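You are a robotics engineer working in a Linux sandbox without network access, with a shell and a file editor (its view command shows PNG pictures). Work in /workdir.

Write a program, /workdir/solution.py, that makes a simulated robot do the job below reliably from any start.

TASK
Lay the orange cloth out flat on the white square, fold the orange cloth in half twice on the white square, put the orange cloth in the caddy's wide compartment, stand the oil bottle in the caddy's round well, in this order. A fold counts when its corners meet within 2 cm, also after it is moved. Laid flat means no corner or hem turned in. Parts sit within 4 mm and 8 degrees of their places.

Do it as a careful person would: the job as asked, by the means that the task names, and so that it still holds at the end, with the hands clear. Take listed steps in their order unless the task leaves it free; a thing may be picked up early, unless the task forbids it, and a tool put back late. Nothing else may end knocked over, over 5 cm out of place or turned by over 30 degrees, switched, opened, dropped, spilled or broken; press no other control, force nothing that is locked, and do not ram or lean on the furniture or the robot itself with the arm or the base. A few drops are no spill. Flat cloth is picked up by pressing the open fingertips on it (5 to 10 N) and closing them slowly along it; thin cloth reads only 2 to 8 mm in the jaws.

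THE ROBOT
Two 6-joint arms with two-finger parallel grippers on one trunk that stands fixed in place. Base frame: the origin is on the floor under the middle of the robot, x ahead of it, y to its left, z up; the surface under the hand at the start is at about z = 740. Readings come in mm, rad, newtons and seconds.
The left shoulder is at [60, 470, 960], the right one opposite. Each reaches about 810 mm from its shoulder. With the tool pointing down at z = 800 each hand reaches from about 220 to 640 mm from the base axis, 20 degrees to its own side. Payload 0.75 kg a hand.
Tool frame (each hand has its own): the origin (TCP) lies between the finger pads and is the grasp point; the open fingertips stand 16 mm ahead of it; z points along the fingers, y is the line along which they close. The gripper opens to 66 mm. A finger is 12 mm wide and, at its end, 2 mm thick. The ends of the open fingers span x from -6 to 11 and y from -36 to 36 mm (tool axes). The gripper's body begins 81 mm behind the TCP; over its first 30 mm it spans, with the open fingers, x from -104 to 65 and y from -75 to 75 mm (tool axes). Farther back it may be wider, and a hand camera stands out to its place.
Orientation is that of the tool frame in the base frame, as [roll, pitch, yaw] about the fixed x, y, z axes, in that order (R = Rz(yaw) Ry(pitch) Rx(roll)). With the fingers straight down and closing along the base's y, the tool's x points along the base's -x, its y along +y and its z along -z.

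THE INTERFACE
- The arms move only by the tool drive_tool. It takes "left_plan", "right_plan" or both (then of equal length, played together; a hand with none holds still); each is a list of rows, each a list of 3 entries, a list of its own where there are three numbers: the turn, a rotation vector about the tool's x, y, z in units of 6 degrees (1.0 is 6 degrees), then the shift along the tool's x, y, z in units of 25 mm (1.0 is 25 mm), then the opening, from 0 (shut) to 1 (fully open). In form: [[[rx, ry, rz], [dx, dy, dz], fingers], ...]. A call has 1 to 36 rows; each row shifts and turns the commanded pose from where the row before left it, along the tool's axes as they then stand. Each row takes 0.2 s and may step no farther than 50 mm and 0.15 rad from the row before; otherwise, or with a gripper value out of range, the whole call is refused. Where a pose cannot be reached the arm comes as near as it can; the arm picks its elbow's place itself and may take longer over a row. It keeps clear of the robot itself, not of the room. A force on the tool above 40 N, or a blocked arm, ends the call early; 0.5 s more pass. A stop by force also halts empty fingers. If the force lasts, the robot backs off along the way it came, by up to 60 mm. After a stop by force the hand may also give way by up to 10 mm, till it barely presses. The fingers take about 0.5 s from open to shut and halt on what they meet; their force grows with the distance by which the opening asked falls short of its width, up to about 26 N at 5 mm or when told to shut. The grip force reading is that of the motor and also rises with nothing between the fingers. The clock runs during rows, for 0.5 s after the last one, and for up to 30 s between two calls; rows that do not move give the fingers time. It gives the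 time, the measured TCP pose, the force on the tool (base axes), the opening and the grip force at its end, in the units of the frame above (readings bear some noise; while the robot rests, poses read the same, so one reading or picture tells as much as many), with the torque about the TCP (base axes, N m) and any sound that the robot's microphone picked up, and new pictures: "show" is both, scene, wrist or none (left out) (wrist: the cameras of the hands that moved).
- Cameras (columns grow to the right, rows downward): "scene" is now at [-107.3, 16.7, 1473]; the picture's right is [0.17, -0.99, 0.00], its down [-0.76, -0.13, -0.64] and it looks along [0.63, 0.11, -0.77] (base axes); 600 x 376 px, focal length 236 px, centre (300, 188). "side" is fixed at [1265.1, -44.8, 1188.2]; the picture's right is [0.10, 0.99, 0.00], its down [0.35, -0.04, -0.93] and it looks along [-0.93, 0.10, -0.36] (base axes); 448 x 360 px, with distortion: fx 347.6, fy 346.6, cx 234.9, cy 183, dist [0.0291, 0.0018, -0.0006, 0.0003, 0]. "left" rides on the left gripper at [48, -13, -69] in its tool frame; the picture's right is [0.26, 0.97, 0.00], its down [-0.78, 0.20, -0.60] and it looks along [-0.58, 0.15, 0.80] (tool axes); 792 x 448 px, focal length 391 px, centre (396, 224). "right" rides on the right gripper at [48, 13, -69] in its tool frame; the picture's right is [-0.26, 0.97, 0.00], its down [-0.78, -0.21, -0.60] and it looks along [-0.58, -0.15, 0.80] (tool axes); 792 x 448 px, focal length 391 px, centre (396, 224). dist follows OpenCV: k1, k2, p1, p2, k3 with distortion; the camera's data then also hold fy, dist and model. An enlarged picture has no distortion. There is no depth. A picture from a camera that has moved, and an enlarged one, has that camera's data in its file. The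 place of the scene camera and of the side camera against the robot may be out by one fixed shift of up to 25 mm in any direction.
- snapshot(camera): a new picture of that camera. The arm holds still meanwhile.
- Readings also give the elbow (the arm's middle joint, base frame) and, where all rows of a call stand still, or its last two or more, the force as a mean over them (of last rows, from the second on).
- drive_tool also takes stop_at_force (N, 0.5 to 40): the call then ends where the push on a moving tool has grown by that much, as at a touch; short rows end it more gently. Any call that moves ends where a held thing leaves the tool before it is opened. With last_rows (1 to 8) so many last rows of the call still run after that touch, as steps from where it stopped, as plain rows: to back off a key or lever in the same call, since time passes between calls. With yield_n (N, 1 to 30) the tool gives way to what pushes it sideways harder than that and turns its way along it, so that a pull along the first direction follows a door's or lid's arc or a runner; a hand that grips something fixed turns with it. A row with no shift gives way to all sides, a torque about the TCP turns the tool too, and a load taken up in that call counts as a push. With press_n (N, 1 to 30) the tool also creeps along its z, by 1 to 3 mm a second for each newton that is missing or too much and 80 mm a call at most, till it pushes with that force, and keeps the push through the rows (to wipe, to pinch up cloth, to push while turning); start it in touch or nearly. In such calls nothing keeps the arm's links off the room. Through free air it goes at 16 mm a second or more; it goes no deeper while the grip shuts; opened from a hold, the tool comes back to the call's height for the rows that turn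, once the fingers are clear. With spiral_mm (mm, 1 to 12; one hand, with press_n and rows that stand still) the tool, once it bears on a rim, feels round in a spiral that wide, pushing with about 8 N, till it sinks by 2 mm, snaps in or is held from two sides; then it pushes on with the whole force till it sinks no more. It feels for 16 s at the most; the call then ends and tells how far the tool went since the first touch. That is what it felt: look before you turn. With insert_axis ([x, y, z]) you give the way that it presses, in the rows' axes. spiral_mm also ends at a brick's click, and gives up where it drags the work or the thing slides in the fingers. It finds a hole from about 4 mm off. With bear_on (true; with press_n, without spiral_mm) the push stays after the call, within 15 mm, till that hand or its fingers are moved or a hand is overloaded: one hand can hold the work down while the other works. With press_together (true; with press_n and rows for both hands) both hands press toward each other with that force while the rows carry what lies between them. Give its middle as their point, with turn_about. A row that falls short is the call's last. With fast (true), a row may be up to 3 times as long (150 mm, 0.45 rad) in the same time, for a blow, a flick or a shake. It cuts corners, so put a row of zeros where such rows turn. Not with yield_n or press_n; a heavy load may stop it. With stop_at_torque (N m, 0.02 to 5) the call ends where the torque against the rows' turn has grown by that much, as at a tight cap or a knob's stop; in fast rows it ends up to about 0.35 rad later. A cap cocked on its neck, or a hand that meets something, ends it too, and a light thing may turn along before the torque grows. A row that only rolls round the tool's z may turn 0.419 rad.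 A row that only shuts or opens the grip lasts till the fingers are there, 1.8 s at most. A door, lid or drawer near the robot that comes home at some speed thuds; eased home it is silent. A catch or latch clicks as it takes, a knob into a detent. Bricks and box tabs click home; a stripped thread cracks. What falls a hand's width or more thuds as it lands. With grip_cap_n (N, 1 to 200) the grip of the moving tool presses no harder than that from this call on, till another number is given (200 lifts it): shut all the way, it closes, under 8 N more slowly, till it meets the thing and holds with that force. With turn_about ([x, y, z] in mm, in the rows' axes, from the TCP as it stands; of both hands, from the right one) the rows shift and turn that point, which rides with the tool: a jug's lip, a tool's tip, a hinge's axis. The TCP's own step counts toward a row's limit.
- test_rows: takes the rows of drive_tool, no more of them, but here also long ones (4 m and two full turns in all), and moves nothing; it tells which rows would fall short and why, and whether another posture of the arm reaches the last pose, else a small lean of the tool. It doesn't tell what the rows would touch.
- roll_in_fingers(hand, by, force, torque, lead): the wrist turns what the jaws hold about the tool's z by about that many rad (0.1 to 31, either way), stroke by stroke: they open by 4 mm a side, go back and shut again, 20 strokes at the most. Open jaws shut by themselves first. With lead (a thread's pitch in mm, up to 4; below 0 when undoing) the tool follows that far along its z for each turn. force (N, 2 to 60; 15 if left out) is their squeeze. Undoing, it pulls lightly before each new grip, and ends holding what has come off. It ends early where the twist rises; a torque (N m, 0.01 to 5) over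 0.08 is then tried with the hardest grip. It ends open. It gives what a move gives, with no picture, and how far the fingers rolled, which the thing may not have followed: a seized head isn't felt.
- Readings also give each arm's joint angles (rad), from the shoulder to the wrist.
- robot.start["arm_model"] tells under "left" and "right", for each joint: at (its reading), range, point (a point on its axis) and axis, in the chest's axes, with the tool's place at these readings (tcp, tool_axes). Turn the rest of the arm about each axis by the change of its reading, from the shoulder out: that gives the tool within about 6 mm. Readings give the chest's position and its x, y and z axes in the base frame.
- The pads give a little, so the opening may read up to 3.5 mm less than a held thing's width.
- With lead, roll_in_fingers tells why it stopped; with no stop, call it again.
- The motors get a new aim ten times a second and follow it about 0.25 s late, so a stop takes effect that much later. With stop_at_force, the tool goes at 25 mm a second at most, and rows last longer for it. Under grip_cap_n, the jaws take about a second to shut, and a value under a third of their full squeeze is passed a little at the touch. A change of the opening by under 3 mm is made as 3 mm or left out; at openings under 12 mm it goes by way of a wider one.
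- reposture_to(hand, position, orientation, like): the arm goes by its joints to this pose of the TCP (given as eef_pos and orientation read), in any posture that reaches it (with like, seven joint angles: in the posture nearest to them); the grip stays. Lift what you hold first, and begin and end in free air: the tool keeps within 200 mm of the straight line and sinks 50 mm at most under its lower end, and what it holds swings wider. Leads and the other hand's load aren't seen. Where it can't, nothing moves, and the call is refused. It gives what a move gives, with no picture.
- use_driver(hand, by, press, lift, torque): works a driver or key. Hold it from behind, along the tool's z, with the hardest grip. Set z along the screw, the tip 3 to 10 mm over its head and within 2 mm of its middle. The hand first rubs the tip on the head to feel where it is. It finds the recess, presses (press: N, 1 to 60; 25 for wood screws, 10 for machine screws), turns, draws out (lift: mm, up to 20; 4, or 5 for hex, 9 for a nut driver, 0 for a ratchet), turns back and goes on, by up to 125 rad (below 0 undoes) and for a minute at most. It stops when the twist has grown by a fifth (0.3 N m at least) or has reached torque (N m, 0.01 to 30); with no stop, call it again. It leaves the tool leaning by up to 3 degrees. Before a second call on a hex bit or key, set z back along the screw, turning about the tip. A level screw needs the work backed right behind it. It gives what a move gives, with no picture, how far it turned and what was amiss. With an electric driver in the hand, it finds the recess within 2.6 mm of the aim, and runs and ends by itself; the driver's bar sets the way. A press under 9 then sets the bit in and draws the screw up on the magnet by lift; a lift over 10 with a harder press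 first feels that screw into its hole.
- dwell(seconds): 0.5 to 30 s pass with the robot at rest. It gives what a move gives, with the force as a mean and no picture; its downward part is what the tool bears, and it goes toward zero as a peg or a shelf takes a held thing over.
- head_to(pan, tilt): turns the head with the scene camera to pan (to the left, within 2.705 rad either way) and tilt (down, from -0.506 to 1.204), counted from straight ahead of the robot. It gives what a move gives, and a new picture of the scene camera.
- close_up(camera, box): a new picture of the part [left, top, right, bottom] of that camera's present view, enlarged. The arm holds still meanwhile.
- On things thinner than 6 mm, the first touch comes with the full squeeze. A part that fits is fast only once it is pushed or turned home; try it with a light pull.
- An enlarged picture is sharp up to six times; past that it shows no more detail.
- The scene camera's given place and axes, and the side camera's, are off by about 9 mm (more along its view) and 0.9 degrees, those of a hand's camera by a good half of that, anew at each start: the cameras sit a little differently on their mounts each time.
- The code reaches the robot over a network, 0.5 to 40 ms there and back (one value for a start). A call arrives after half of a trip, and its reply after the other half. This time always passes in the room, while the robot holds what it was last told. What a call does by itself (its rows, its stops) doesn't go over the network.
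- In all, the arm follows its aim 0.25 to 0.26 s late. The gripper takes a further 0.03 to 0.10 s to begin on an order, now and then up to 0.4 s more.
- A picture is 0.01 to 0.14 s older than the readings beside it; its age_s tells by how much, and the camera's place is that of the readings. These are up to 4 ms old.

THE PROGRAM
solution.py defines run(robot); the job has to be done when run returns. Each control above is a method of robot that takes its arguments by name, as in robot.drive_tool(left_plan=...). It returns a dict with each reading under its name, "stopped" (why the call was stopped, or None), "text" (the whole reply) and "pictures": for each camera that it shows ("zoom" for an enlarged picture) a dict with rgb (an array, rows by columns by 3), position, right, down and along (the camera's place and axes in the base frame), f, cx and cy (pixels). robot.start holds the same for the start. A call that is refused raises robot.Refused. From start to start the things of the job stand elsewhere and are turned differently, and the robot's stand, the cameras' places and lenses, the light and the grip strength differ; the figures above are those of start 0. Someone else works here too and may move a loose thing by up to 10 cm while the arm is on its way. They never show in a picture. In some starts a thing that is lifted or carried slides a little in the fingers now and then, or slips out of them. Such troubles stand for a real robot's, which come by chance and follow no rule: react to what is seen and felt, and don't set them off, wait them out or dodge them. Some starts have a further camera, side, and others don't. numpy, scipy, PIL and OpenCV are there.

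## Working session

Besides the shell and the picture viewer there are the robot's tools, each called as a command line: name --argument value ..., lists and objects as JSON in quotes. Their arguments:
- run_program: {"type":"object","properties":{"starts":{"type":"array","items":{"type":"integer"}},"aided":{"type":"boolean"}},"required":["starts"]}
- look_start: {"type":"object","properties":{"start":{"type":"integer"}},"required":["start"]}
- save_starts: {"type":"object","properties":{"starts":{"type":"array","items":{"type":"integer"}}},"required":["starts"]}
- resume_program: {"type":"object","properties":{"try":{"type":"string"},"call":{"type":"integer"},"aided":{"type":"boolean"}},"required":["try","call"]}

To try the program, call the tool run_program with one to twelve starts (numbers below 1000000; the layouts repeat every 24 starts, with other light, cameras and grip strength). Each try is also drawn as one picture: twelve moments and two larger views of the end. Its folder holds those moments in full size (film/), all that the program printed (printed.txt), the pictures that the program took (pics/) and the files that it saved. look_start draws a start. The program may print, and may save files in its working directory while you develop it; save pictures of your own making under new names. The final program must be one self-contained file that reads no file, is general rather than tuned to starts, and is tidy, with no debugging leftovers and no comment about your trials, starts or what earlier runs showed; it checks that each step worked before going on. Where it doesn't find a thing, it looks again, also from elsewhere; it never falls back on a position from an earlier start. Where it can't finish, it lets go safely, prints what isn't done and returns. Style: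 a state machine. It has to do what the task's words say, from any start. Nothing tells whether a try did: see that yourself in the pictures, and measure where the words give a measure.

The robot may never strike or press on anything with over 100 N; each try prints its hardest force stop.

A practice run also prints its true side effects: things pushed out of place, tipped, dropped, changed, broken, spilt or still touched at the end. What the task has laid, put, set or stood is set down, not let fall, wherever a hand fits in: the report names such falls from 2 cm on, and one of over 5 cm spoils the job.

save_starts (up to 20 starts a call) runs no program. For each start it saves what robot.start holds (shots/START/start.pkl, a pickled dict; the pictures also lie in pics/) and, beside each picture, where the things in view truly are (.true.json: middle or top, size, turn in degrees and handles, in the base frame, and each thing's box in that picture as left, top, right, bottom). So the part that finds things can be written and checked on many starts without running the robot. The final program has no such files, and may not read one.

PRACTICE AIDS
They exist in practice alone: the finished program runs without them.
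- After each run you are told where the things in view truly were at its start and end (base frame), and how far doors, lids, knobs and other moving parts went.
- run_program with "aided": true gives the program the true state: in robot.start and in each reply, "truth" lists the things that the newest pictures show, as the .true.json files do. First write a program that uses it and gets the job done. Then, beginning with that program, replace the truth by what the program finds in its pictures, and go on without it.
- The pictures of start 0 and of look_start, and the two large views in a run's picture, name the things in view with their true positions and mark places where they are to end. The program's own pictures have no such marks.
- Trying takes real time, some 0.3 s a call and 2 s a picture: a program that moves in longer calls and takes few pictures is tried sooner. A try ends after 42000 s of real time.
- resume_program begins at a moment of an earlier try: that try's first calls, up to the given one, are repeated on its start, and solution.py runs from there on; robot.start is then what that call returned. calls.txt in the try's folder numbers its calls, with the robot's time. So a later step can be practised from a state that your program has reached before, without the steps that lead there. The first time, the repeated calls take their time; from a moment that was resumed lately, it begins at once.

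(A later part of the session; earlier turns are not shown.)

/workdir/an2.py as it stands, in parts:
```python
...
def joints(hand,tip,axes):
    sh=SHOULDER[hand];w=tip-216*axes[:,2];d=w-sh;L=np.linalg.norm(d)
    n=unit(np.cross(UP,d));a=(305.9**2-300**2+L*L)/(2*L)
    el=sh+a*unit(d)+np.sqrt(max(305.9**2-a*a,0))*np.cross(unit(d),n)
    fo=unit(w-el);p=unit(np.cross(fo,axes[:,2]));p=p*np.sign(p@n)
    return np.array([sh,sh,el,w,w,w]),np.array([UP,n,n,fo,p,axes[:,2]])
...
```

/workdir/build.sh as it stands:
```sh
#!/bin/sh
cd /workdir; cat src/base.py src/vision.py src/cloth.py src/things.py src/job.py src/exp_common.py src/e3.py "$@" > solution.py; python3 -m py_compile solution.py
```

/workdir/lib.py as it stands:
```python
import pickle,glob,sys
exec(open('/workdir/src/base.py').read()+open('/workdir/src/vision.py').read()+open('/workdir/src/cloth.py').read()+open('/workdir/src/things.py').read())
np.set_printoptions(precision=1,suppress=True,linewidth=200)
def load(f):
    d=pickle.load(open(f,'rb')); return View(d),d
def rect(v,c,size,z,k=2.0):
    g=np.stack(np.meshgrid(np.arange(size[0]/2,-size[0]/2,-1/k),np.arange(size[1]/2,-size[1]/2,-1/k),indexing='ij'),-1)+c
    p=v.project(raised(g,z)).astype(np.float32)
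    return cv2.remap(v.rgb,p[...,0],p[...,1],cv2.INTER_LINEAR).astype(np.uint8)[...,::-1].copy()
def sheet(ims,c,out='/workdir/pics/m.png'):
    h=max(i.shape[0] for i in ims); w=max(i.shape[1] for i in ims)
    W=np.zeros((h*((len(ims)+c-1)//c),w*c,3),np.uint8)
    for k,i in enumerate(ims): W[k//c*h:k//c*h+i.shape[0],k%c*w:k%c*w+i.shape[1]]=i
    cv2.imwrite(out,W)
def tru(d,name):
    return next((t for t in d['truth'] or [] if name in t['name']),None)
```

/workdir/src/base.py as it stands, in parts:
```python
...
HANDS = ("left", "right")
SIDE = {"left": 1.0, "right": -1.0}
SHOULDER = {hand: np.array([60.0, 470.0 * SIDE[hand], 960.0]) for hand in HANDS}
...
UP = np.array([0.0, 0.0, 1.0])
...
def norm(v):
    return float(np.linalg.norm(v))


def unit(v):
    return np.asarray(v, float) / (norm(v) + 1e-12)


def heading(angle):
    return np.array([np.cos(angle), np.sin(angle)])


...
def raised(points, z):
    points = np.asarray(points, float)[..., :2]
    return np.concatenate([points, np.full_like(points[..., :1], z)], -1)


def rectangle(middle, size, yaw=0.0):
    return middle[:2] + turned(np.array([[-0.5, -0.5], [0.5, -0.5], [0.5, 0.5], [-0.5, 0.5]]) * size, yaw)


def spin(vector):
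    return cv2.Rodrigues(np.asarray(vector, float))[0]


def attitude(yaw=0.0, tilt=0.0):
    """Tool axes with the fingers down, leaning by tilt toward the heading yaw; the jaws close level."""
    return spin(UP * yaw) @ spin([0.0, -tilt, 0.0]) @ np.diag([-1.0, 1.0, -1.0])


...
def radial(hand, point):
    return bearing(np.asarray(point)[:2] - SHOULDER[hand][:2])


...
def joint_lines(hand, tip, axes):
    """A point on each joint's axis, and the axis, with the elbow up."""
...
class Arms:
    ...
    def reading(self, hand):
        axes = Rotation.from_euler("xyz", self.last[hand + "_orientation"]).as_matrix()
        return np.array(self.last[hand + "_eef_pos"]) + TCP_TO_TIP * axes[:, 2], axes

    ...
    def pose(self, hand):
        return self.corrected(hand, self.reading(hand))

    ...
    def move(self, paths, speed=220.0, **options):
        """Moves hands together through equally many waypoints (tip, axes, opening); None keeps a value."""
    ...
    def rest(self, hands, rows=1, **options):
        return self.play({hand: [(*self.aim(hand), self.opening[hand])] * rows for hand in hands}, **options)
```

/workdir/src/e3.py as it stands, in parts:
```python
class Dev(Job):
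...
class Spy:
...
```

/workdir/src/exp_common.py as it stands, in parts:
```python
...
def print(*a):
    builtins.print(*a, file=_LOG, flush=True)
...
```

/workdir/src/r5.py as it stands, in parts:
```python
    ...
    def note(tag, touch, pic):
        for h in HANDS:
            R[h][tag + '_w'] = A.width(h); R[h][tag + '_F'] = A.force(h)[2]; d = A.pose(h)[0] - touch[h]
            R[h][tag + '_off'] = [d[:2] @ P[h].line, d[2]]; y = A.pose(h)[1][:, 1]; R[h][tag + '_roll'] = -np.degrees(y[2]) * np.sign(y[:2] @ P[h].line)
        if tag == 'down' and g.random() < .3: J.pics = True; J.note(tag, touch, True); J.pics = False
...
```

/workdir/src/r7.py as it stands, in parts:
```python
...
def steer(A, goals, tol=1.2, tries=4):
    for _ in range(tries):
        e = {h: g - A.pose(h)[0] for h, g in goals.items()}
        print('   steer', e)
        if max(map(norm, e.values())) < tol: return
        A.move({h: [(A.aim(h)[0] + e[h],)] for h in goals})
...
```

```bash
cd /workdir; grep "^Q" runs/012_start10/log.txt | cut -c1-250; for s in 0 10; do grep -E "^(over|dz|shut|  STOP)" runs/012_start$s/log.txt | sed 's/ real=[0-9]*//; s/ at\[[^]]*\]//g' | cut -c1-220; done
```

```text
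Q 548 126 yf 0 roll 0 tf 0.40 tn 0.75 yn 0.0 left hand would fall short: row 2 (row 2: the arm would meet the other arm; short by 21.0 mm and 0.0 rad; another posture of the arm reaches the last pose)
Q 548 126 yf 0 roll 0 tf 0.40 tn 0.6 yn 0.0 left hand would fall short: row 2 (row 2: the arm would meet the other arm; short by 21.0 mm and 0.0 rad; another posture of the arm reaches the last pose)
Q 548 126 yf 0 roll 0 tf 0.40 tn 0.95 yn 0.0 every row is in reach
Q 548 126 yf 0 roll 0 tf 0.40 tn -0.6 yn 3.1 every row is in reach
Q 548 126 yf 0 roll 0 tf 0.40 tn -0.7 yn 3.1 every row is in reach
Q 548 126 yf -0.35 roll 0 tf 0.31 tn 0.7 yn 0.3 every row is in reach
Q 548 126 yf -0.2 roll 0 tf 0.34 tn 0.75 yn 0.0 left hand would fall short: row 2 (row 2: the arm would meet the other arm; short by 3.0 mm and 0.0 rad; another posture of the arm reaches the last pose)
Q 548 126 yf 0 roll 0 tf 0.40 tn 0.75 yn 0.3 left hand would fall short: row 2 (row 2: the arm would meet the other arm; short by 12.0 mm and 0.0 rad; another posture of the arm reaches the last pose)
Q 548 126 yf 0.2 roll 0 tf 0.55 tn 0.75 yn 0.0 left hand would fall short: row 2 (row 2: the arm would meet the other arm; short by 40.0 mm and 0.0 rad; another posture of the arm reaches the last pose) right hand would fall short: row 2 (row 2: the 
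Q 548 126 yf 0 roll 0 tf 0.40 tn 0.75 yn -0.2 left hand would fall short: row 2 (row 2: the arm would meet the other arm; short by 23.0 mm and 0.0 rad; another posture of the arm reaches the last pose)
Q 548 126 yf 0 roll 0.3 tf 0.13 tn 0.7 yn 0.0 every row is in reach
Q 548 126 yf 0 roll 0.5 tf 0.00 tn 0.7 yn 0.0 every row is in reach
Q 548 126 yf 0 roll 0.5 tf 0.00 tn 0.5 yn 0.0 every row is in reach
Q 535 115 yf 0 roll 0 tf 0.33 tn 0.75 yn 0.0 left hand would fall short: row 2 (row 2: the arm would meet the other arm; short by 17.0 mm and 0.0 rad; another posture of the arm reaches the last pose)
Q 535 115 yf 0 roll 0 tf 0.33 tn 0.6 yn 0.0 left hand would fall short: row 2 (row 2: the arm would meet the other arm; short by 18.0 mm and 0.0 rad; another posture of the arm reaches the last pose)
Q 535 115 yf 0 roll 0 tf 0.33 tn 0.95 yn 0.0 every row is in reach
Q 535 115 yf 0 roll 0 tf 0.33 tn -0.6 yn 3.1 every row is in reach
Q 535 115 yf 0 roll 0 tf 0.33 tn -0.7 yn 3.1 every row is in reach
Q 535 115 yf -0.35 roll 0 tf 0.26 tn 0.7 yn 0.3 every row is in reach
Q 535 115 yf -0.2 roll 0 tf 0.28 tn 0.75 yn 0.0 every row is in reach
Q 535 115 yf 0 roll 0 tf 0.33 tn 0.75 yn 0.3 left hand would fall short: row 2 (row 2: the arm would meet the other arm; short by 6.0 mm and 0.0 rad; another posture of the arm reaches the last pose)
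Q 535 115 yf 0.2 roll 0 tf 0.44 tn 0.75 yn 0.0 left hand would fall short: row 2 (row 2: the arm would meet the other arm; short by 29.0 mm and 0.0 rad; another posture of the arm reaches the last pose) right hand would fall short: row 2 (row 2: the 
Q 535 115 yf 0 roll 0 tf 0.33 tn 0.75 yn -0.2 left hand would fall short: row 2 (row 2: the arm would meet the other arm; short by 20.0 mm and 0.0 rad; another posture of the arm reaches the last pose)
Q 535 115 yf 0 roll 0.3 tf 0.06 tn 0.7 yn 0.0 every row is in reach
Q 535 115 yf 0 roll 0.5 tf 0.00 tn 0.7 yn 0.0 every row is in reach
Q 535 115 yf 0 roll 0.5 tf 0.00 tn 0.5 yn 0.0 every row is in reach
Q 520 110 yf 0 roll 0 tf 0.26 tn 0.75 yn 0.0 every row is in reach
Q 520 110 yf 0 roll 0 tf 0.26 tn 0.6 yn 0.0 left hand would fall short: row 2 (row 2: the arm would meet the other arm; short by 3.0 mm and 0.0 rad; another posture of the arm reaches the last pose)
Q 520 110 yf 0 roll 0 tf 0.26 tn 0.95 yn 0.0 every row is in reach
Q 520 110 yf 0 roll 0 tf 0.26 tn -0.6 yn 3.1 every row is in reach
Q 520 110 yf 0 roll 0 tf 0.26 tn -0.7 yn 3.1 every row is in reach
Q 520 110 yf -0.35 roll 0 tf 0.20 tn 0.7 yn 0.3 every row is in reach
Q 520 110 yf -0.2 roll 0 tf 0.22 tn 0.75 yn 0.0 every row is in reach
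Q 520 110 yf 0 roll 0 tf 0.26 tn 0.75 yn 0.3 every row is in reach
Q 520 110 yf 0.2 roll 0 tf 0.34 tn 0.75 yn 0.0 left hand would fall short: row 2 (row 2: the arm would meet the other arm; short by 24.0 mm and 0.0 rad; another posture of the arm reaches the last pose)
Q 520 110 yf 0 roll 0 tf 0.26 tn 0.75 yn -0.2 left hand would fall short: row 2 (row 2: the arm would meet the other arm; short by 3.0 mm and 0.0 rad; another posture of the arm reaches the last pose)
Q 520 110 yf 0 roll 0.3 tf 0.00 tn 0.7 yn 0.0 every row is in reach
Q 520 110 yf 0 roll 0.5 tf 0.00 tn 0.7 yn 0.0 every row is in reach
Q 520 110 yf 0 roll 0.5 tf 0.00 tn 0.5 yn 0.0 every row is in reach
over     t=22.3 | l lag[ 2.  -3.1  6.3] F[ 1.7 -1.7  4. ] w44.5 off[ 2.  -3.1 18.3] | r lag[3.  3.  7.7] F[1.2 0.5 3.8] w46.7 off[ 3.   3.  19.7]
dz6      t=23.1 | l lag[ 2.2 -3.2  5.3] F[ 0.  -0.2  3.9] w44.5 off[ 2.2 -3.2 11.3] | r lag[3.4 3.4 6.4] F[1.4 1.  3.5] w46.7 off[ 3.4  3.4 12.4]
dz0      t=23.8 | l lag[ 1.9 -3.2  6.2] F[ 1.4 -0.7  3.2] w44.5 off[ 1.9 -3.2  6.2] | r lag[3.2 3.4 6.1] F[1.2 1.2 4.2] w46.7 off[3.2 3.4 6.1]
dz-4     t=24.6 | l lag[ 1.4 -2.7  5.1] F[0.3 0.3 3.7] w44.5 off[ 1.5 -2.7  1.1] | r lag[3.1 3.  7.1] F[0.6 0.2 3.2] w46.7 off[3.1 3.  3.1]
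dz-8     t=25.3 | l lag[ 1.7 -3.   7.3] F[-1.3  0.9  8.1] w44.6 off[ 1.7 -3.  -0.7] | r lag[3.  3.1 7.9] F[1.9 2.  8.5] w46.9 off[ 3.   3.1 -0.1]
dz-12    t=26.1 | l lag[ 2.1 -3.  11.2] F[-4.8  4.8 17.3] w45.0 off[ 2.1 -3.  -0.8] | r lag[ 3.4  3.1 11.9] F[-2.4 -2.1 12.8] w47.1 off[ 3.4  3.1 -0.1]
shut     t=27.4 | l lag[-3.6 -4.8 11. ] F[-8.5  5.3 20.5] w0.0 off[-3.6 -4.8 -1. ] | r lag[-2.7  5.9 11.5] F[-5.5 -4.  16.4] w0.0 off[-2.7  5.9 -0.5]
over     t=31.8 | l lag[ 3.8 -3.8  5.9] F[ 1.4 -1.4  3.2] w46.0 off[ 3.8 -3.8 17.9] | r lag[4.2 0.7 8.7] F[1.2 0.8 3.6] w45.8 off[ 4.2  0.7 20.7]
dz6      t=32.5 | l lag[ 3.5 -3.8  5.7] F[ 2.  -1.8  4.2] w46.0 off[ 3.5 -3.8 11.7] | r lag[4.3 1.  8.1] F[0.  1.6 3.4] w45.8 off[ 4.3  1.  14.1]
dz0      t=33.3 | l lag[ 3.2 -3.4  4.9] F[ 1.4 -1.6  3.2] w46.0 off[ 3.2 -3.4  4.9] | r lag[3.7 0.2 6.3] F[-0.3 -0.2  3.3] w45.8 off[3.7 0.2 6.3]
dz-4     t=34.0 | l lag[ 2.9 -3.3  5. ] F[ 0.6 -3.2  4.2] w46.0 off[ 2.9 -3.3  1. ] | r lag[3.7 0.4 5.7] F[ 0.1 -0.6  3.7] w45.8 off[3.7 0.4 1.7]
dz-8     t=34.7 | l lag[ 3.3 -3.4  7.9] F[ 1.4 -0.3 12.9] w46.4 off[ 3.3 -3.4 -0.1] | r lag[ 3.4 -0.   8. ] F[-2.2 -4.4  9.3] w46.0 off[ 3.4 -0.  -0. ]
dz-12    t=35.5 | l lag[ 3.5 -3.8 11.8] F[-2.5  2.5 23.3] w46.7 off[ 3.5 -3.8 -0.2] | r lag[ 3.6  0.2 12. ] F[-3.7 -7.5 17.3] w46.5 off[ 3.6  0.2 -0. ]
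  STOP drive_tool stopped in row 1 (right hand): the force on the tool passed its limit at 40 N (the readings are from after the stop); the commanded pose is now the measured one []
shut     t=36.2 | l lag[0. 0. 0.] F[-3.4  4.7 25.1] w13.1 off[ 4.2  3.3 -0.4] | r lag[0. 0. 0.] F[-5.5 -9.1 17.9] w34.0 off[ 4.2 -3.3 -0.1]
over     t=21.7 | l lag[ 0.6  5.8 -1.6] F[ 2.9 -2.6  2.7] w45.8 off[ 0.6  5.8 10.4] | r lag[2.  2.4 5.6] F[3.3 2.4 2.7] w45.8 off[ 2.   2.4 17.6]
dz6      t=22.4 | l lag[-0.6  6.7 -3.7] F[-3.9  1.1  3.4] w45.8 off[-0.6  6.7  2.3] | r lag[2.  2.6 5.8] F[1.  1.1 3.9] w45.8 off[ 2.   2.6 11.8]
dz0      t=23.1 | l lag[-0.3  7.  -1.1] F[-7.9  4.3  7.4] w45.5 off[-0.3  7.  -1.1] | r lag[1.3 2.1 4.3] F[-2.5 -0.9  3.4] w45.8 off[1.3 2.1 4.3]
dz-4     t=23.9 | l lag[0.2 6.9 2.8] F[-17.4  11.1  13.6] w45.1 off[ 0.2  6.9 -1.2] | r lag[0.2 1.5 2. ] F[-8.6 -5.6  4.6] w45.8 off[ 0.2  1.5 -2. ]
dz-8     t=24.6 | l lag[0.6 6.6 6.8] F[-22.6  15.1  18. ] w44.8 off[ 0.6  6.6 -1.2] | r lag[0.8 1.6 5.9] F[-8.5 -5.9  8.5] w46.2 off[ 0.8  1.6 -2.1]
dz-12    t=25.3 | l lag[ 1.1  6.6 10.5] F[-24.8  16.4  23.2] w44.4 off[ 1.1  6.6 -1.5] | r lag[1.6 1.8 9.8] F[-17.7 -14.   14.9] w46.9 off[ 1.6  1.8 -2.2]
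shut     t=26.9 | l lag[ 3.9  4.9 10.5] F[-20.4  13.7  21.4] w0.0 off[ 3.9  4.9 -1.5] | r lag[-1.   4.2  9.3] F[-19.5 -13.5  14.7] w0.0 off[-1.   4.2 -2.7]
over     t=31.3 | l lag[ 1.9  4.1 -0.5] F[ 2.8 -1.1  4. ] w45.8 off[ 1.9  4.1 11.5] | r lag[1.8 2.3 7.2] F[1.2 1.9 2.9] w45.8 off[ 1.8  2.3 19.2]
dz6      t=32.0 | l lag[ 1.8  4.2 -0.8] F[ 0.4 -0.5  3.7] w45.8 off[1.8 4.2 5.2] | r lag[1.9 2.5 6.4] F[1.2 0.9 4.4] w45.8 off[ 1.9  2.5 12.4]
dz0      t=32.8 | l lag[ 1.7  4.3 -0.9] F[ 0.1 -0.5  4.7] w45.8 off[ 1.7  4.3 -0.9] | r lag[0.9 1.1 3.5] F[-4.9 -5.   3.5] w45.8 off[0.9 1.1 3.5]
dz-4     t=33.5 | l lag[1.9 4.1 2.9] F[-2.3  1.6 11.3] w45.5 off[ 1.9  4.1 -1.1] | r lag[0.8 1.3 4.8] F[-4.5 -4.8  3.5] w45.8 off[0.8 1.3 0.8]
dz-8     t=34.2 | l lag[2.3 3.8 6.8] F[-8.8  7.2 21. ] w45.1 off[ 2.3  3.8 -1.2] | r lag[0.9 1.3 6. ] F[-5.4 -6.2  6.2] w45.8 off[ 0.9  1.3 -2. ]
dz-12    t=35.0 | l lag[ 2.4  3.3 10.9] F[-9.   8.3 24.1] w44.8 off[ 2.4  3.3 -1.1] | r lag[1.1 1.6 9.9] F[-7.1 -6.5 14. ] w45.1 off[ 1.1  1.6 -2.1]
  STOP drive_tool stopped in row 3 (left hand): the force on the tool passed its limit at 40 N (the readings are from after the stop); the commanded pose is now the measured one []
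shut     t=36.1 | l lag[0. 0. 0.] F[-10.6   7.7  23.4] w0.0 off[ 2.8 -0.8 -1.1] | r lag[0. 0. 0.] F[-6.6 -7.4 15.4] w0.0 off[ 3.  -1.2 -1.7]
```

```bash
cd /workdir
cat > an9.py <<'E'
from lib import *
def jac(hand,pose):
    P,Ax=joint_lines(hand,*pose)
    return np.array([np.r_[np.cross(a,pose[0]-p),a] for p,a in zip(P,Ax)]).T
def twist(a,b): return np.r_[a[0]-b[0],Rotation.from_matrix(a[1]@b[1].T).as_rotvec()]
R=[]
for s in (0,2,4,5,8,10,11,12,13,15,17,21):
    L=pickle.load(open(f'runs/012_start{s}/joints.pkl','rb'))
    for a,b in zip(L,L[1:]):
        for h in b['moved']:
            if not b['ok']: continue
            J=jac(h,b[h]['read']); lag=np.linalg.solve(J,twist(b[h]['read'],b[h]['sent']))
            tr=b['tracks'][h]; 
            prev=tr[-2] if len(tr)>1 else None
            last=np.linalg.solve(J,twist(tr[-1],prev)) if prev else np.linalg.solve(J,twist(b[h]['sent'],a[h]['sent']))
            mv=np.linalg.solve(J,twist(b[h]['read'],a[h]['read']))
            tipF=b[h]['F']; tcp=b[h]['read'][0]-16*b[h]['read'][1][:,2]
            P,Ax=joint_lines(h,*b[h]['read']); tau=np.array([ax@(np.cross(tcp-p,tipF)/1000+b[h]['T']) for p,ax in zip(P,Ax)])
            w=b[h]['read'][0]-216*b[h]['read'][1][:,2]
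            R.append(dict(s=s,h=h,lag=lag,last=last,mv=mv,tau=tau,z=b[h]['read'][0][2],tag=b['tag'],r=norm(w[:2]-SHOULDER[h][:2]),t=b['t'],e=norm(w[:2]-P[2][:2])))
pickle.dump(R,open('/tmp/R.pkl','wb'))
im=np.full((3*330,6*330,3),255,np.uint8)
free=[r for r in R if r['z']>748 and not (r['tag']=='bottle' and r['t']>50)]
for j in range(6):
    for row,(fx,sx) in enumerate(((lambda r:r['tau'][j],[2.5,4,3,.5,.5,.3][j]),(lambda r:np.cbrt(r['last'][j]),.5),(lambda r:r['r']-400,200))):
        ox,oy=j*330+165,row*330+165
        cv2.rectangle(im,(ox-160,oy-160),(ox+160,oy+160),(0,0,0)); cv2.line(im,(ox-160,oy),(ox+160,oy),(200,200,200)); cv2.line(im,(ox,oy-160),(ox,oy+160),(200,200,200))
        for r in free:
            c=(0,0,255) if r['h']=='left' else (255,0,0)
            if row==2: c=(0,160,0) if r['last'][j]>0 else (200,0,200)
            cv2.circle(im,(int(ox+160*np.clip(fx(r)/sx,-1,1)),int(oy-160*np.clip(r['lag'][j]/.04,-1,1))),1,c,-1)
cv2.imwrite('pics/m.png',im)
E
python3 an9.py
```

```text
(no output)
```

View /workdir/pics/m.png

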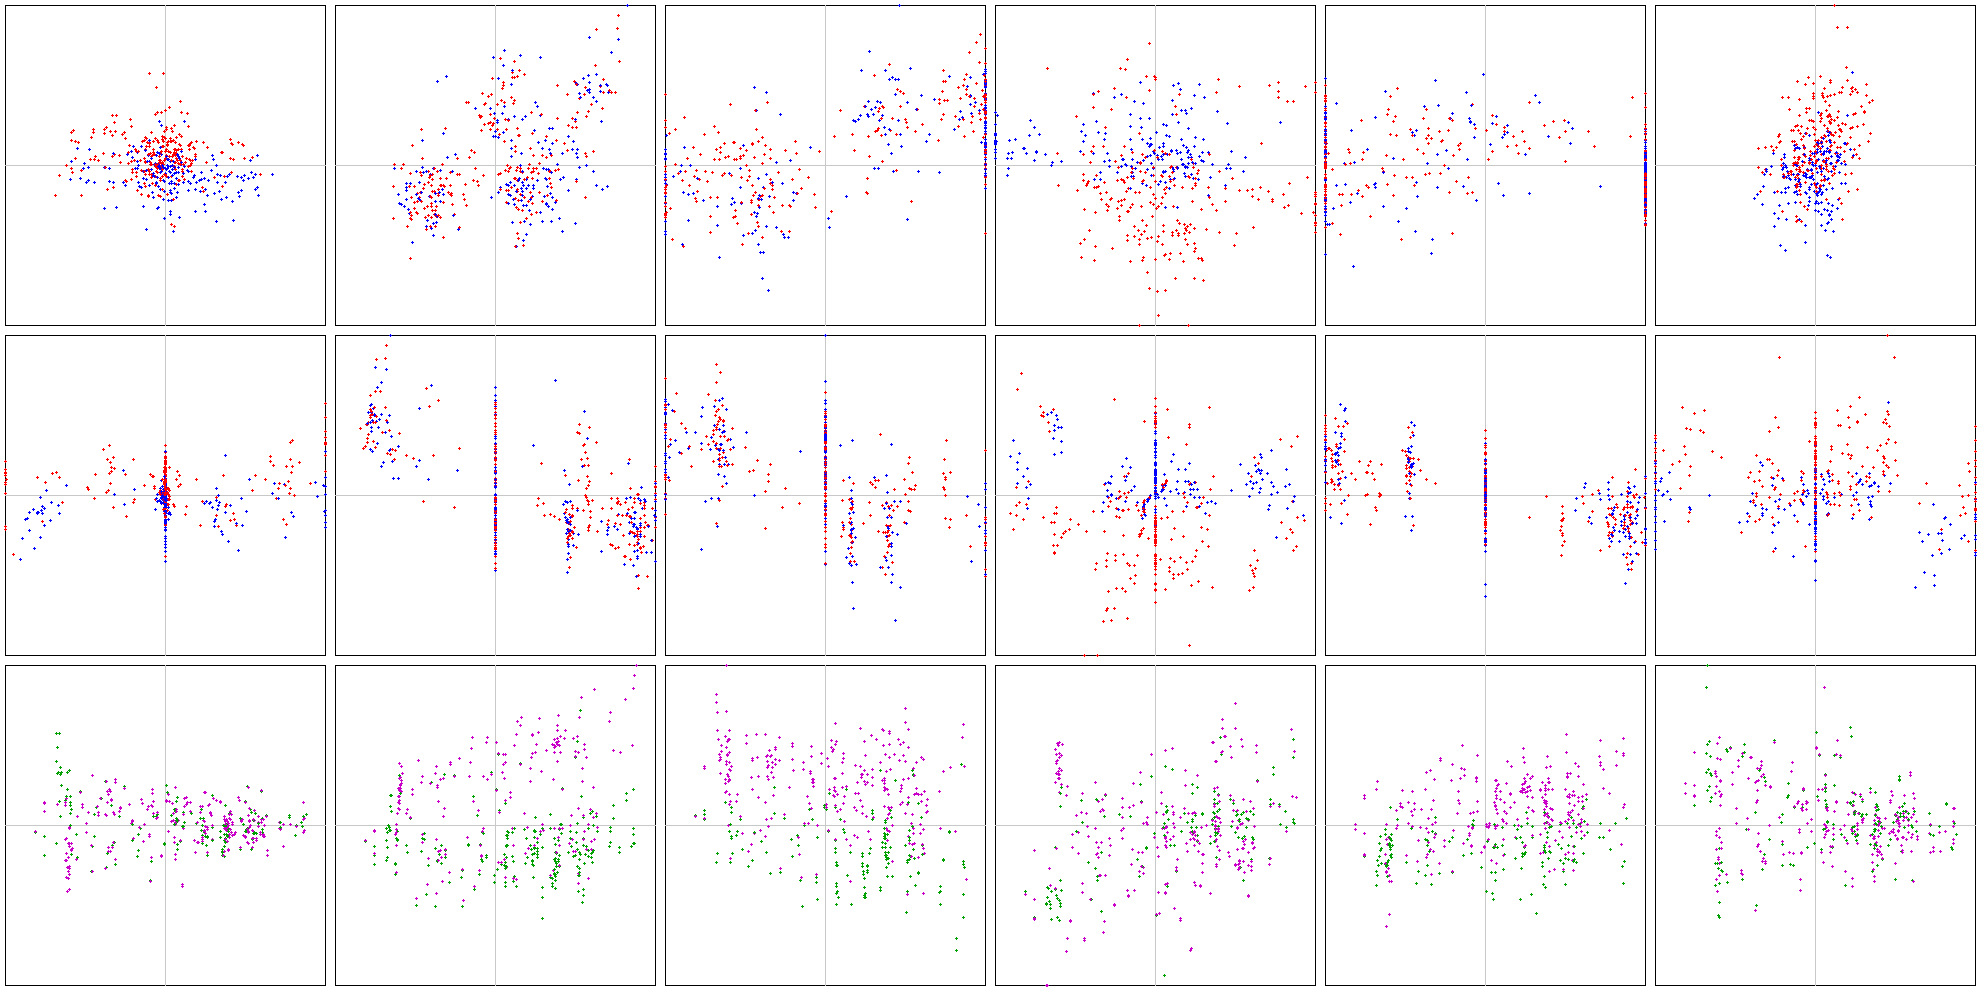

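```bash
cd /workdir; cat > an10.py <<'E'
from lib import *
np.set_printoptions(precision=4)
def jac(hand,pose):
    P,Ax=joint_lines(hand,*pose)
    return np.array([np.r_[np.cross(a,pose[0]-p),a] for p,a in zip(P,Ax)]).T
def twist(a,b): return np.r_[a[0]-b[0],Rotation.from_matrix(a[1]@b[1].T).as_rotvec()]
for s in (0,2,10,13,21):
    L=pickle.load(open(f'runs/012_start{s}/joints.pkl','rb')); st=pickle.load(open(f'shots/{s}/start.pkl','rb'))
    for h in HANDS:
        R0=Rotation.from_euler('xyz',st[h+'_orientation']).as_matrix(); p0=np.array(st[h+'_eef_pos'])
        X=[];Y=[]
        for b in L:
            if not b['ok']: break
            if b[h]['read'][0][2]<748: continue
            J=jac(h,b[h]['read']); tw=twist(b[h]['read'],b[h]['sent']); Ji=np.linalg.inv(J)
            tcp=b[h]['read'][0]-16*b[h]['read'][1][:,2]
            P,Ax=joint_lines(h,*b[h]['read']); tau=np.array([ax@(np.cross(tcp-p,b[h]['F'])/1000+b[h]['T']) for p,ax in zip(P,Ax)])
            d=b[h]['read'][0]-p0; M=np.eye(6); M[:3,3:]=-np.array([[0,-d[2],d[1]],[d[2],0,-d[0]],[-d[1],d[0],0]])
            w=b[h]['read'][0]-216*b[h]['read'][1][:,2]; G=np.zeros((6,2)); G[1,0]=norm(w[:2]-P[0][:2])/500; G[2,1]=norm(w[:2]-P[2][:2])/300
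            X.append(np.hstack([Ji@M,np.diag(tau),G])); Y.append(Ji@tw)
        X=np.vstack(X);Y=np.concatenate(Y)
        x=np.linalg.lstsq(X,Y,rcond=None)[0]; x2=np.linalg.lstsq(X[:,6:],Y,rcond=None)[0]
        print(s,h,len(Y)//6,'rms',(Y-X@x).reshape(-1,6).std(0),'no offset',(Y-X[:,6:]@x2).reshape(-1,6).std(0),'\n    off',x[:6],'start rot',Rotation.from_matrix(attitude()@R0.T).as_rotvec(),'\n    compl',x[6:])
E
python3 an10.py
```

```text
0 left 15 rms [0.0029 0.0091 0.0039 0.0031 0.005  0.0028] no offset [0.0036 0.0091 0.0058 0.0048 0.0065 0.0043] 
    off [ 1.3541  0.179   5.6491 -0.0127 -0.0091 -0.0009] start rot [-0.0106 -0.009   0.0016] 
    compl [-0.0005  0.0021  0.0032  0.002  -0.0029  0.0092  0.004   0.0113]
0 right 15 rms [0.0046 0.0104 0.0065 0.0041 0.0074 0.0062] no offset [0.0051 0.0109 0.0082 0.0046 0.0081 0.0072] 
    off [ 1.8693  0.3298  5.8957  0.0133 -0.011   0.0003] start rot [ 0.0106 -0.009  -0.0046] 
    compl [-0.0029  0.0034  0.0033  0.0025 -0.002   0.0627  0.0026  0.0133]
2 left 15 rms [0.0031 0.0109 0.0061 0.0032 0.0038 0.0033] no offset [0.0034 0.0111 0.0091 0.0042 0.0059 0.0035] 
    off [ 3.0146 -0.5905  2.0338 -0.0091 -0.0033  0.0041] start rot [-0.0126 -0.012   0.0037] 
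    compl [-0.0011  0.0064  0.0027 -0.0017 -0.0014 -0.0162 -0.0022  0.014 ]
2 right 15 rms [0.002  0.0128 0.0064 0.0053 0.0046 0.0045] no offset [0.0019 0.0135 0.0114 0.0056 0.0081 0.0045] 
    off [ 1.8595  1.7071  1.7955  0.0073 -0.0072 -0.0036] start rot [ 0.0086 -0.012  -0.0036] 
    compl [-0.002   0.0025  0.0027  0.0023 -0.0013 -0.0281  0.0016  0.009 ]
10 left 13 rms [0.0034 0.011  0.0077 0.005  0.0061 0.0057] no offset [0.0036 0.0112 0.0082 0.0084 0.0062 0.0047] 
    off [ 0.1736  1.8375  5.2065  0.0154 -0.0064  0.0007] start rot [ 0.0176 -0.021  -0.0038] 
    compl [ 0.0027  0.0023  0.0032  0.0024 -0.0014  0.0206  0.0055  0.0053]
10 right 15 rms [0.0025 0.014  0.0041 0.0043 0.0062 0.0051] no offset [0.0044 0.0143 0.0047 0.0056 0.0064 0.0064] 
    off [ 0.5911 -0.5988  5.9375  0.0123 -0.0094 -0.0001] start rot [ 0.0116 -0.009  -0.0036] 
    compl [ 0.0004  0.0013  0.0036  0.0105 -0.0028 -0.0534  0.0113  0.0032]
13 left 31 rms [0.0045 0.0108 0.0153 0.0041 0.0185 0.0063] no offset [0.0046 0.0106 0.0171 0.0067 0.0195 0.0078] 
    off [-0.9319 -1.1508  7.889  -0.0154 -0.0047  0.0047] start rot [-0.0136 -0.01    0.0037] 
    compl [ 0.0001  0.0015  0.0003  0.0107  0.0019  0.044   0.0195 -0.0009]
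13 right 31 rms [0.0018 0.0072 0.0049 0.0029 0.0039 0.0045] no offset [0.0016 0.007  0.0127 0.0048 0.0088 0.0054] 
    off [ 2.8818  1.5026  3.9234  0.0118 -0.012  -0.0012] start rot [ 0.0086 -0.009  -0.0056] 
    compl [-0.0013  0.0042  0.0021  0.0107 -0.0012  0.037  -0.0009  0.0231]
21 left 33 rms [0.0065 0.0169 0.0106 0.0043 0.0258 0.008 ] no offset [0.0071 0.0171 0.011  0.014  0.0257 0.0126] 
    off [-0.4598 -1.0534  8.1836 -0.0163 -0.0133  0.0013] start rot [-0.0116 -0.009   0.0036] 
    compl [ 0.0007 -0.0023  0.0016  0.0043  0.0065  0.0551  0.0216  0.0059]
21 right 33 rms [0.0045 0.007  0.0077 0.0022 0.0065 0.0033] no offset [0.0055 0.0074 0.0083 0.0058 0.0085 0.0057] 
    off [ 0.776  -0.3702  4.6672  0.013  -0.0117  0.0005] start rot [ 0.0106 -0.009  -0.0036] 
    compl [0.0007 0.0063 0.0017 0.009  0.0013 0.0925 0.0106 0.0112]
```

```bash
cd /workdir; cat > src/r8.py <<'E'
JL = []
def logplay(A):
    play = A.play
    def p(tracks, **o):
        r = play(tracks, **o)
        JL.append(dict(t=A.last['time_s'], ok=r, moved=list(tracks), tag=getattr(A, 'tag', ''), tracks={h: [(a, b) for a, b, c in t] for h, t in tracks.items()}, **{h: dict(sent=A.sent[h], read=A.reading(h), F=np.array(A.last[h + '_contact_force']), T=np.array(A.last[h + '_wrist_torque']), q=A.last[h + '_joint angles']) for h in HANDS}))
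        return r
    A.play = p
def run(robot):
    J = Dev(Spy(robot)); logplay(J.arms); A = J.arms
    for h in HANDS:
        A.last = robot.reposture_to(hand=h, position=robot.start[h + '_eef_pos'], orientation=robot.start[h + '_orientation'], like=robot.start[h + '_joint angles'])
        print(A.last['text'].split('\n')[:2], A.last['time_s']); J.note('sync')
    g = np.random.default_rng(1); A.tag = 'id'
    for k in range(9):
        P = {}
        for h in HANDS:
            r = [330, 420, 500, 570, 630, 690, 600, 450, 670][k]; tip = raised(SHOULDER[h][:2] + r * heading(-SIDE[h] * g.uniform(.2, .5)), g.uniform(880, 900) if k < 6 else 1020)
            P[h] = (tip, attitude(radial(h, tip) + g.uniform(-.6, .6), .1))
        A.move({h: [P[h]] for h in HANDS})
        for j in range(4):
            A.move({h: [(P[h][0] + 22 * unit(g.normal(size=3)), spin(.05 * g.normal(size=3)) @ P[h][1])] for h in HANDS}, speed=[200, 60][j % 2])
        A.rest(HANDS, 3)
    pickle.dump(JL, open('joints.pkl', 'wb'))
E
./build.sh src/r8.py
```

```text
(no output)
```

run_program --starts '[0,2,10,13,21,11]'

```text
start 0: the program ran to its end; ended at 66 s after 56 calls; force stops 0; side effects: none; picture: runs/013_start0/film.png
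truly, at the start (base frame, mm): orange cloth middle [434.0, -340.0, 761.0], its own corners [[487.0, -353.0, 741.0], [456.0, -250.0, 741.0], [454.0, -362.0, 773.0], [384.0, -446.0, 742.0]], 22% lying open; white square top [450.0, 60.0, 740.0], turned -90.0 degrees; caddy's wide compartment top [425.0, 390.0, 746.0], turned -90.0 degrees; brown oil bottle middle [402.0, 564.0, 797.0], turned -81.0 degrees; wooden care caddy middle [450.0, 390.0, 760.0], turned -90.0 degrees
truly, at the end (base frame, mm): orange cloth middle [434.0, -340.0, 761.0], its own corners [[487.0, -353.0, 741.0], [456.0, -250.0, 741.0], [454.0, -362.0, 773.0], [384.0, -446.0, 742.0]], 22% lying open; white square top [450.0, 60.0, 740.0], turned -90.0 degrees; caddy's wide compartment top [425.0, 390.0, 746.0], turned -90.0 degrees; brown oil bottle middle [402.0, 564.0, 797.0], turned -81.0 degrees; wooden care caddy middle [450.0, 390.0, 760.0], turned -90.0 degrees

start 2: the program ran to its end; ended at 65 s after 56 calls; force stops 0; side effects: none; picture: runs/013_start2/film.png
truly, at the start (base frame, mm): orange cloth middle [557.0, -337.0, 762.0], its own corners [[597.0, -345.0, 741.0], [550.0, -238.0, 741.0], [620.0, -320.0, 768.0], [531.0, -443.0, 741.0]], 19% lying open; white square top [550.0, 60.0, 740.0], turned -90.0 degrees; caddy's wide compartment top [525.0, 390.0, 746.0], turned -90.0 degrees; brown oil bottle middle [515.0, 556.0, 797.0], turned -88.0 degrees
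truly, at the end (base frame, mm): orange cloth middle [557.0, -337.0, 762.0], its own corners [[597.0, -345.0, 741.0], [550.0, -238.0, 741.0], [620.0, -320.0, 768.0], [531.0, -443.0, 741.0]], 19% lying open; white square top [550.0, 60.0, 740.0], turned -90.0 degrees; caddy's wide compartment top [525.0, 390.0, 746.0], turned -90.0 degrees; brown oil bottle middle [515.0, 556.0, 797.0], turned -88.0 degrees; wooden care caddy middle [550.0, 390.0, 760.0], turned -90.0 degrees

start 10: the program ran to its end; ended at 67 s after 56 calls; force stops 0; side effects: none; picture: runs/013_start10/film.png
truly, at the start (base frame, mm): orange cloth middle [535.0, -362.0, 762.0], its own corners [[576.0, -358.0, 741.0], [517.0, -273.0, 741.0], [608.0, -326.0, 783.0], [471.0, -487.0, 741.0]], 22% lying open; white square top [600.0, 10.0, 740.0], turned -90.0 degrees; caddy's wide compartment top [575.0, 340.0, 746.0], turned -90.0 degrees; brown oil bottle middle [597.0, 520.0, 797.0], turned -93.0 degrees
truly, at the end (base frame, mm): orange cloth middle [535.0, -362.0, 762.0], its own corners [[576.0, -358.0, 741.0], [517.0, -273.0, 741.0], [608.0, -326.0, 783.0], [471.0, -487.0, 741.0]], 22% lying open; white square top [600.0, 10.0, 740.0], turned -90.0 degrees; caddy's wide compartment top [575.0, 340.0, 746.0], turned -90.0 degrees; brown oil bottle middle [597.0, 520.0, 797.0], turned -93.0 degrees; wooden care caddy middle [600.0, 340.0, 760.0], turned -90.0 degrees

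start 13: the program ran to its end; ended at 65 s after 56 calls; force stops 0; side effects: none; picture: runs/013_start13/film.png
truly, at the start (base frame, mm): orange cloth middle [493.0, -355.0, 760.0], its own corners [[526.0, -351.0, 741.0], [468.0, -251.0, 741.0], [531.0, -281.0, 757.0], [457.0, -427.0, 773.0]], 24% lying open; white square top [550.0, 10.0, 740.0], turned -90.0 degrees; caddy's wide compartment top [525.0, 340.0, 746.0], turned -90.0 degrees; brown oil bottle middle [532.0, 502.0, 797.0], turned -74.0 degrees; wooden care caddy middle [550.0, 340.0, 760.0], turned -90.0 degrees
truly, at the end (base frame, mm): orange cloth middle [493.0, -355.0, 760.0], its own corners [[526.0, -351.0, 741.0], [468.0, -251.0, 741.0], [531.0, -281.0, 757.0], [457.0, -427.0, 773.0]], 24% lying open; white square top [550.0, 10.0, 740.0], turned -90.0 degrees; caddy's wide compartment top [525.0, 340.0, 746.0], turned -90.0 degrees; brown oil bottle middle [532.0, 502.0, 797.0], turned -74.0 degrees; wooden care caddy middle [550.0, 340.0, 760.0], turned -90.0 degrees

start 21: the program ran to its end; ended at 66 s after 56 calls; force stops 0; side effects: none; picture: runs/013_start21/film.png
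truly, at the start (base frame, mm): orange cloth middle [429.0, -349.0, 761.0], its own corners [[471.0, -359.0, 741.0], [425.0, -254.0, 741.0], [488.0, -318.0, 756.0], [384.0, -457.0, 743.0]], 19% lying open; white square top [400.0, 10.0, 740.0], turned -90.0 degrees; caddy's wide compartment top [375.0, 340.0, 746.0], turned -90.0 degrees; brown oil bottle middle [368.0, 504.0, 797.0], turned -94.0 degrees; wooden care caddy middle [400.0, 340.0, 760.0], turned -90.0 degrees
truly, at the end (base frame, mm): orange cloth middle [429.0, -349.0, 761.0], its own corners [[471.0, -359.0, 741.0], [425.0, -254.0, 741.0], [488.0, -318.0, 756.0], [384.0, -457.0, 743.0]], 19% lying open; white square top [400.0, 10.0, 740.0], turned -90.0 degrees; caddy's wide compartment top [375.0, 340.0, 746.0], turned -90.0 degrees; brown oil bottle middle [368.0, 504.0, 797.0], turned -94.0 degrees; wooden care caddy middle [400.0, 340.0, 760.0], turned -90.0 degrees; work light battery middle [1006.0, 357.0, 823.0], turned -170.0 degrees

start 11: the program ran to its end; ended at 65 s after 56 calls; force stops 0; side effects: none; picture: runs/013_start11/film.png
truly, at the start (base frame, mm): orange cloth middle [500.0, -407.0, 759.0], its own corners [[553.0, -402.0, 741.0], [499.0, -300.0, 741.0], [449.0, -411.0, 776.0], [479.0, -518.0, 741.0]], 26% lying open; white square top [500.0, -90.0, 740.0], turned -90.0 degrees; caddy's wide compartment top [475.0, 240.0, 746.0], turned -90.0 degrees; brown oil bottle middle [464.0, 423.0, 797.0], turned -123.0 degrees
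truly, at the end (base frame, mm): orange cloth middle [500.0, -407.0, 759.0], its own corners [[553.0, -402.0, 741.0], [499.0, -300.0, 741.0], [449.0, -411.0, 776.0], [479.0, -518.0, 741.0]], 26% lying open; white square top [500.0, -90.0, 740.0], turned -90.0 degrees; caddy's wide compartment top [475.0, 240.0, 746.0], turned -90.0 degrees; brown oil bottle middle [464.0, 423.0, 797.0], turned -123.0 degrees; wooden care caddy middle [500.0, 240.0, 760.0], turned -90.0 degrees
```

```bash
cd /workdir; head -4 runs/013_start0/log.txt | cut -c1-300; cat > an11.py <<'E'
from lib import *
np.set_printoptions(precision=4)
def jac(hand,pose):
    P,Ax=joint_lines(hand,*pose)
    return np.array([np.r_[np.cross(a,pose[0]-p),a] for p,a in zip(P,Ax)]).T
def twist(a,b): return np.r_[a[0]-b[0],Rotation.from_matrix(a[1]@b[1].T).as_rotvec()]
im=np.full((3*330,6*330,3),255,np.uint8); R=[]
for n,s in enumerate((0,2,10,13,21,11)):
    L=pickle.load(open(f'runs/013_start{s}/joints.pkl','rb'))
    for a,b in zip(L,L[1:]):
        for h in HANDS:
            J=jac(h,b[h]['read']); lag=np.linalg.solve(J,twist(b[h]['read'],b[h]['sent']))
            tr=b['tracks'][h]; last=np.linalg.solve(J,twist(tr[-1],tr[-2] if len(tr)>1 else a[h]['sent']))
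            mv=np.linalg.solve(J,twist(b[h]['read'],a[h]['read']))
            P,Ax=joint_lines(h,*b[h]['read']); tcp=b[h]['read'][0]-16*b[h]['read'][1][:,2]
            tau=np.array([ax@(np.cross(tcp-p,b[h]['F'])/1000+b[h]['T']) for p,ax in zip(P,Ax)])
            com=b[h]['read'][0]-120*b[h]['read'][1][:,2]
            load=np.array([ax@np.cross(com-p,-UP) for p,ax in zip(P,Ax)])
            R.append(dict(n=n,h=h,lag=lag,last=last,mv=mv,tau=tau,load=load,rows=len(tr)))
pickle.dump(R,open('/tmp/R.pkl','wb'))
cols=[(0,0,255),(255,0,0),(0,160,0),(200,0,200),(0,160,200),(0,0,0)]
for j in range(6):
    for row,(fx,sx) in enumerate(((lambda r:r['tau'][j],[2.5,6,6,.7,1.5,.3][j]),(lambda r:r['mv'][j],.08),(lambda r:r['load'][j],[1,700,500,100,100,1][j]))):
        ox,oy=j*330+165,row*330+165
        cv2.rectangle(im,(ox-160,oy-160),(ox+160,oy+160),(0,0,0)); cv2.line(im,(ox-160,oy),(ox+160,oy),(200,200,200)); cv2.line(im,(ox,oy-160),(ox,oy+160),(200,200,200))
        for r in R:
            if row==2 and (abs(r['mv'][j])<.004 or r['mv'][j]*r['last'][j]<0): continue
            cv2.circle(im,(int(ox+160*np.clip(fx(r)/sx,-1,1)),int(oy-160*np.clip(r['lag'][j]/.03,-1,1))),1,cols[r['n']] if row<2 else cols[int(r['mv'][j]>0)],-1)
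cv2.imwrite('pics/m.png',im)
E
python3 an11.py
```

```text
['time_s: 0.8', 'left_eef_pos: [308.9, 172.5, 1090.9]'] 0.8
sync     t=0.8 real=2 | l at[ 308.7  172.7 1074.9] lag[ 0.5  0.  -1.5] F[ 0.4 -0.8  4.4] w65.9 | r at[ 321.5 -146.8 1024.8] lag[ 0.5 -0.4  0. ] F[ 0.  -0.1  1.1] w65.9
['time_s: 1.5', 'left_eef_pos: [308.9, 172.5, 1090.7]'] 1.5
sync     t=1.5 real=4 | l at[ 308.7  172.7 1074.7] lag[ 0.5  0.  -1.7] F[0.1 0.  4.2] w65.9 | r at[ 321.1 -146.4 1022.8] lag[ 0.2  0.  -2. ] F[ 0.1 -0.9  3.7] w65.9
```

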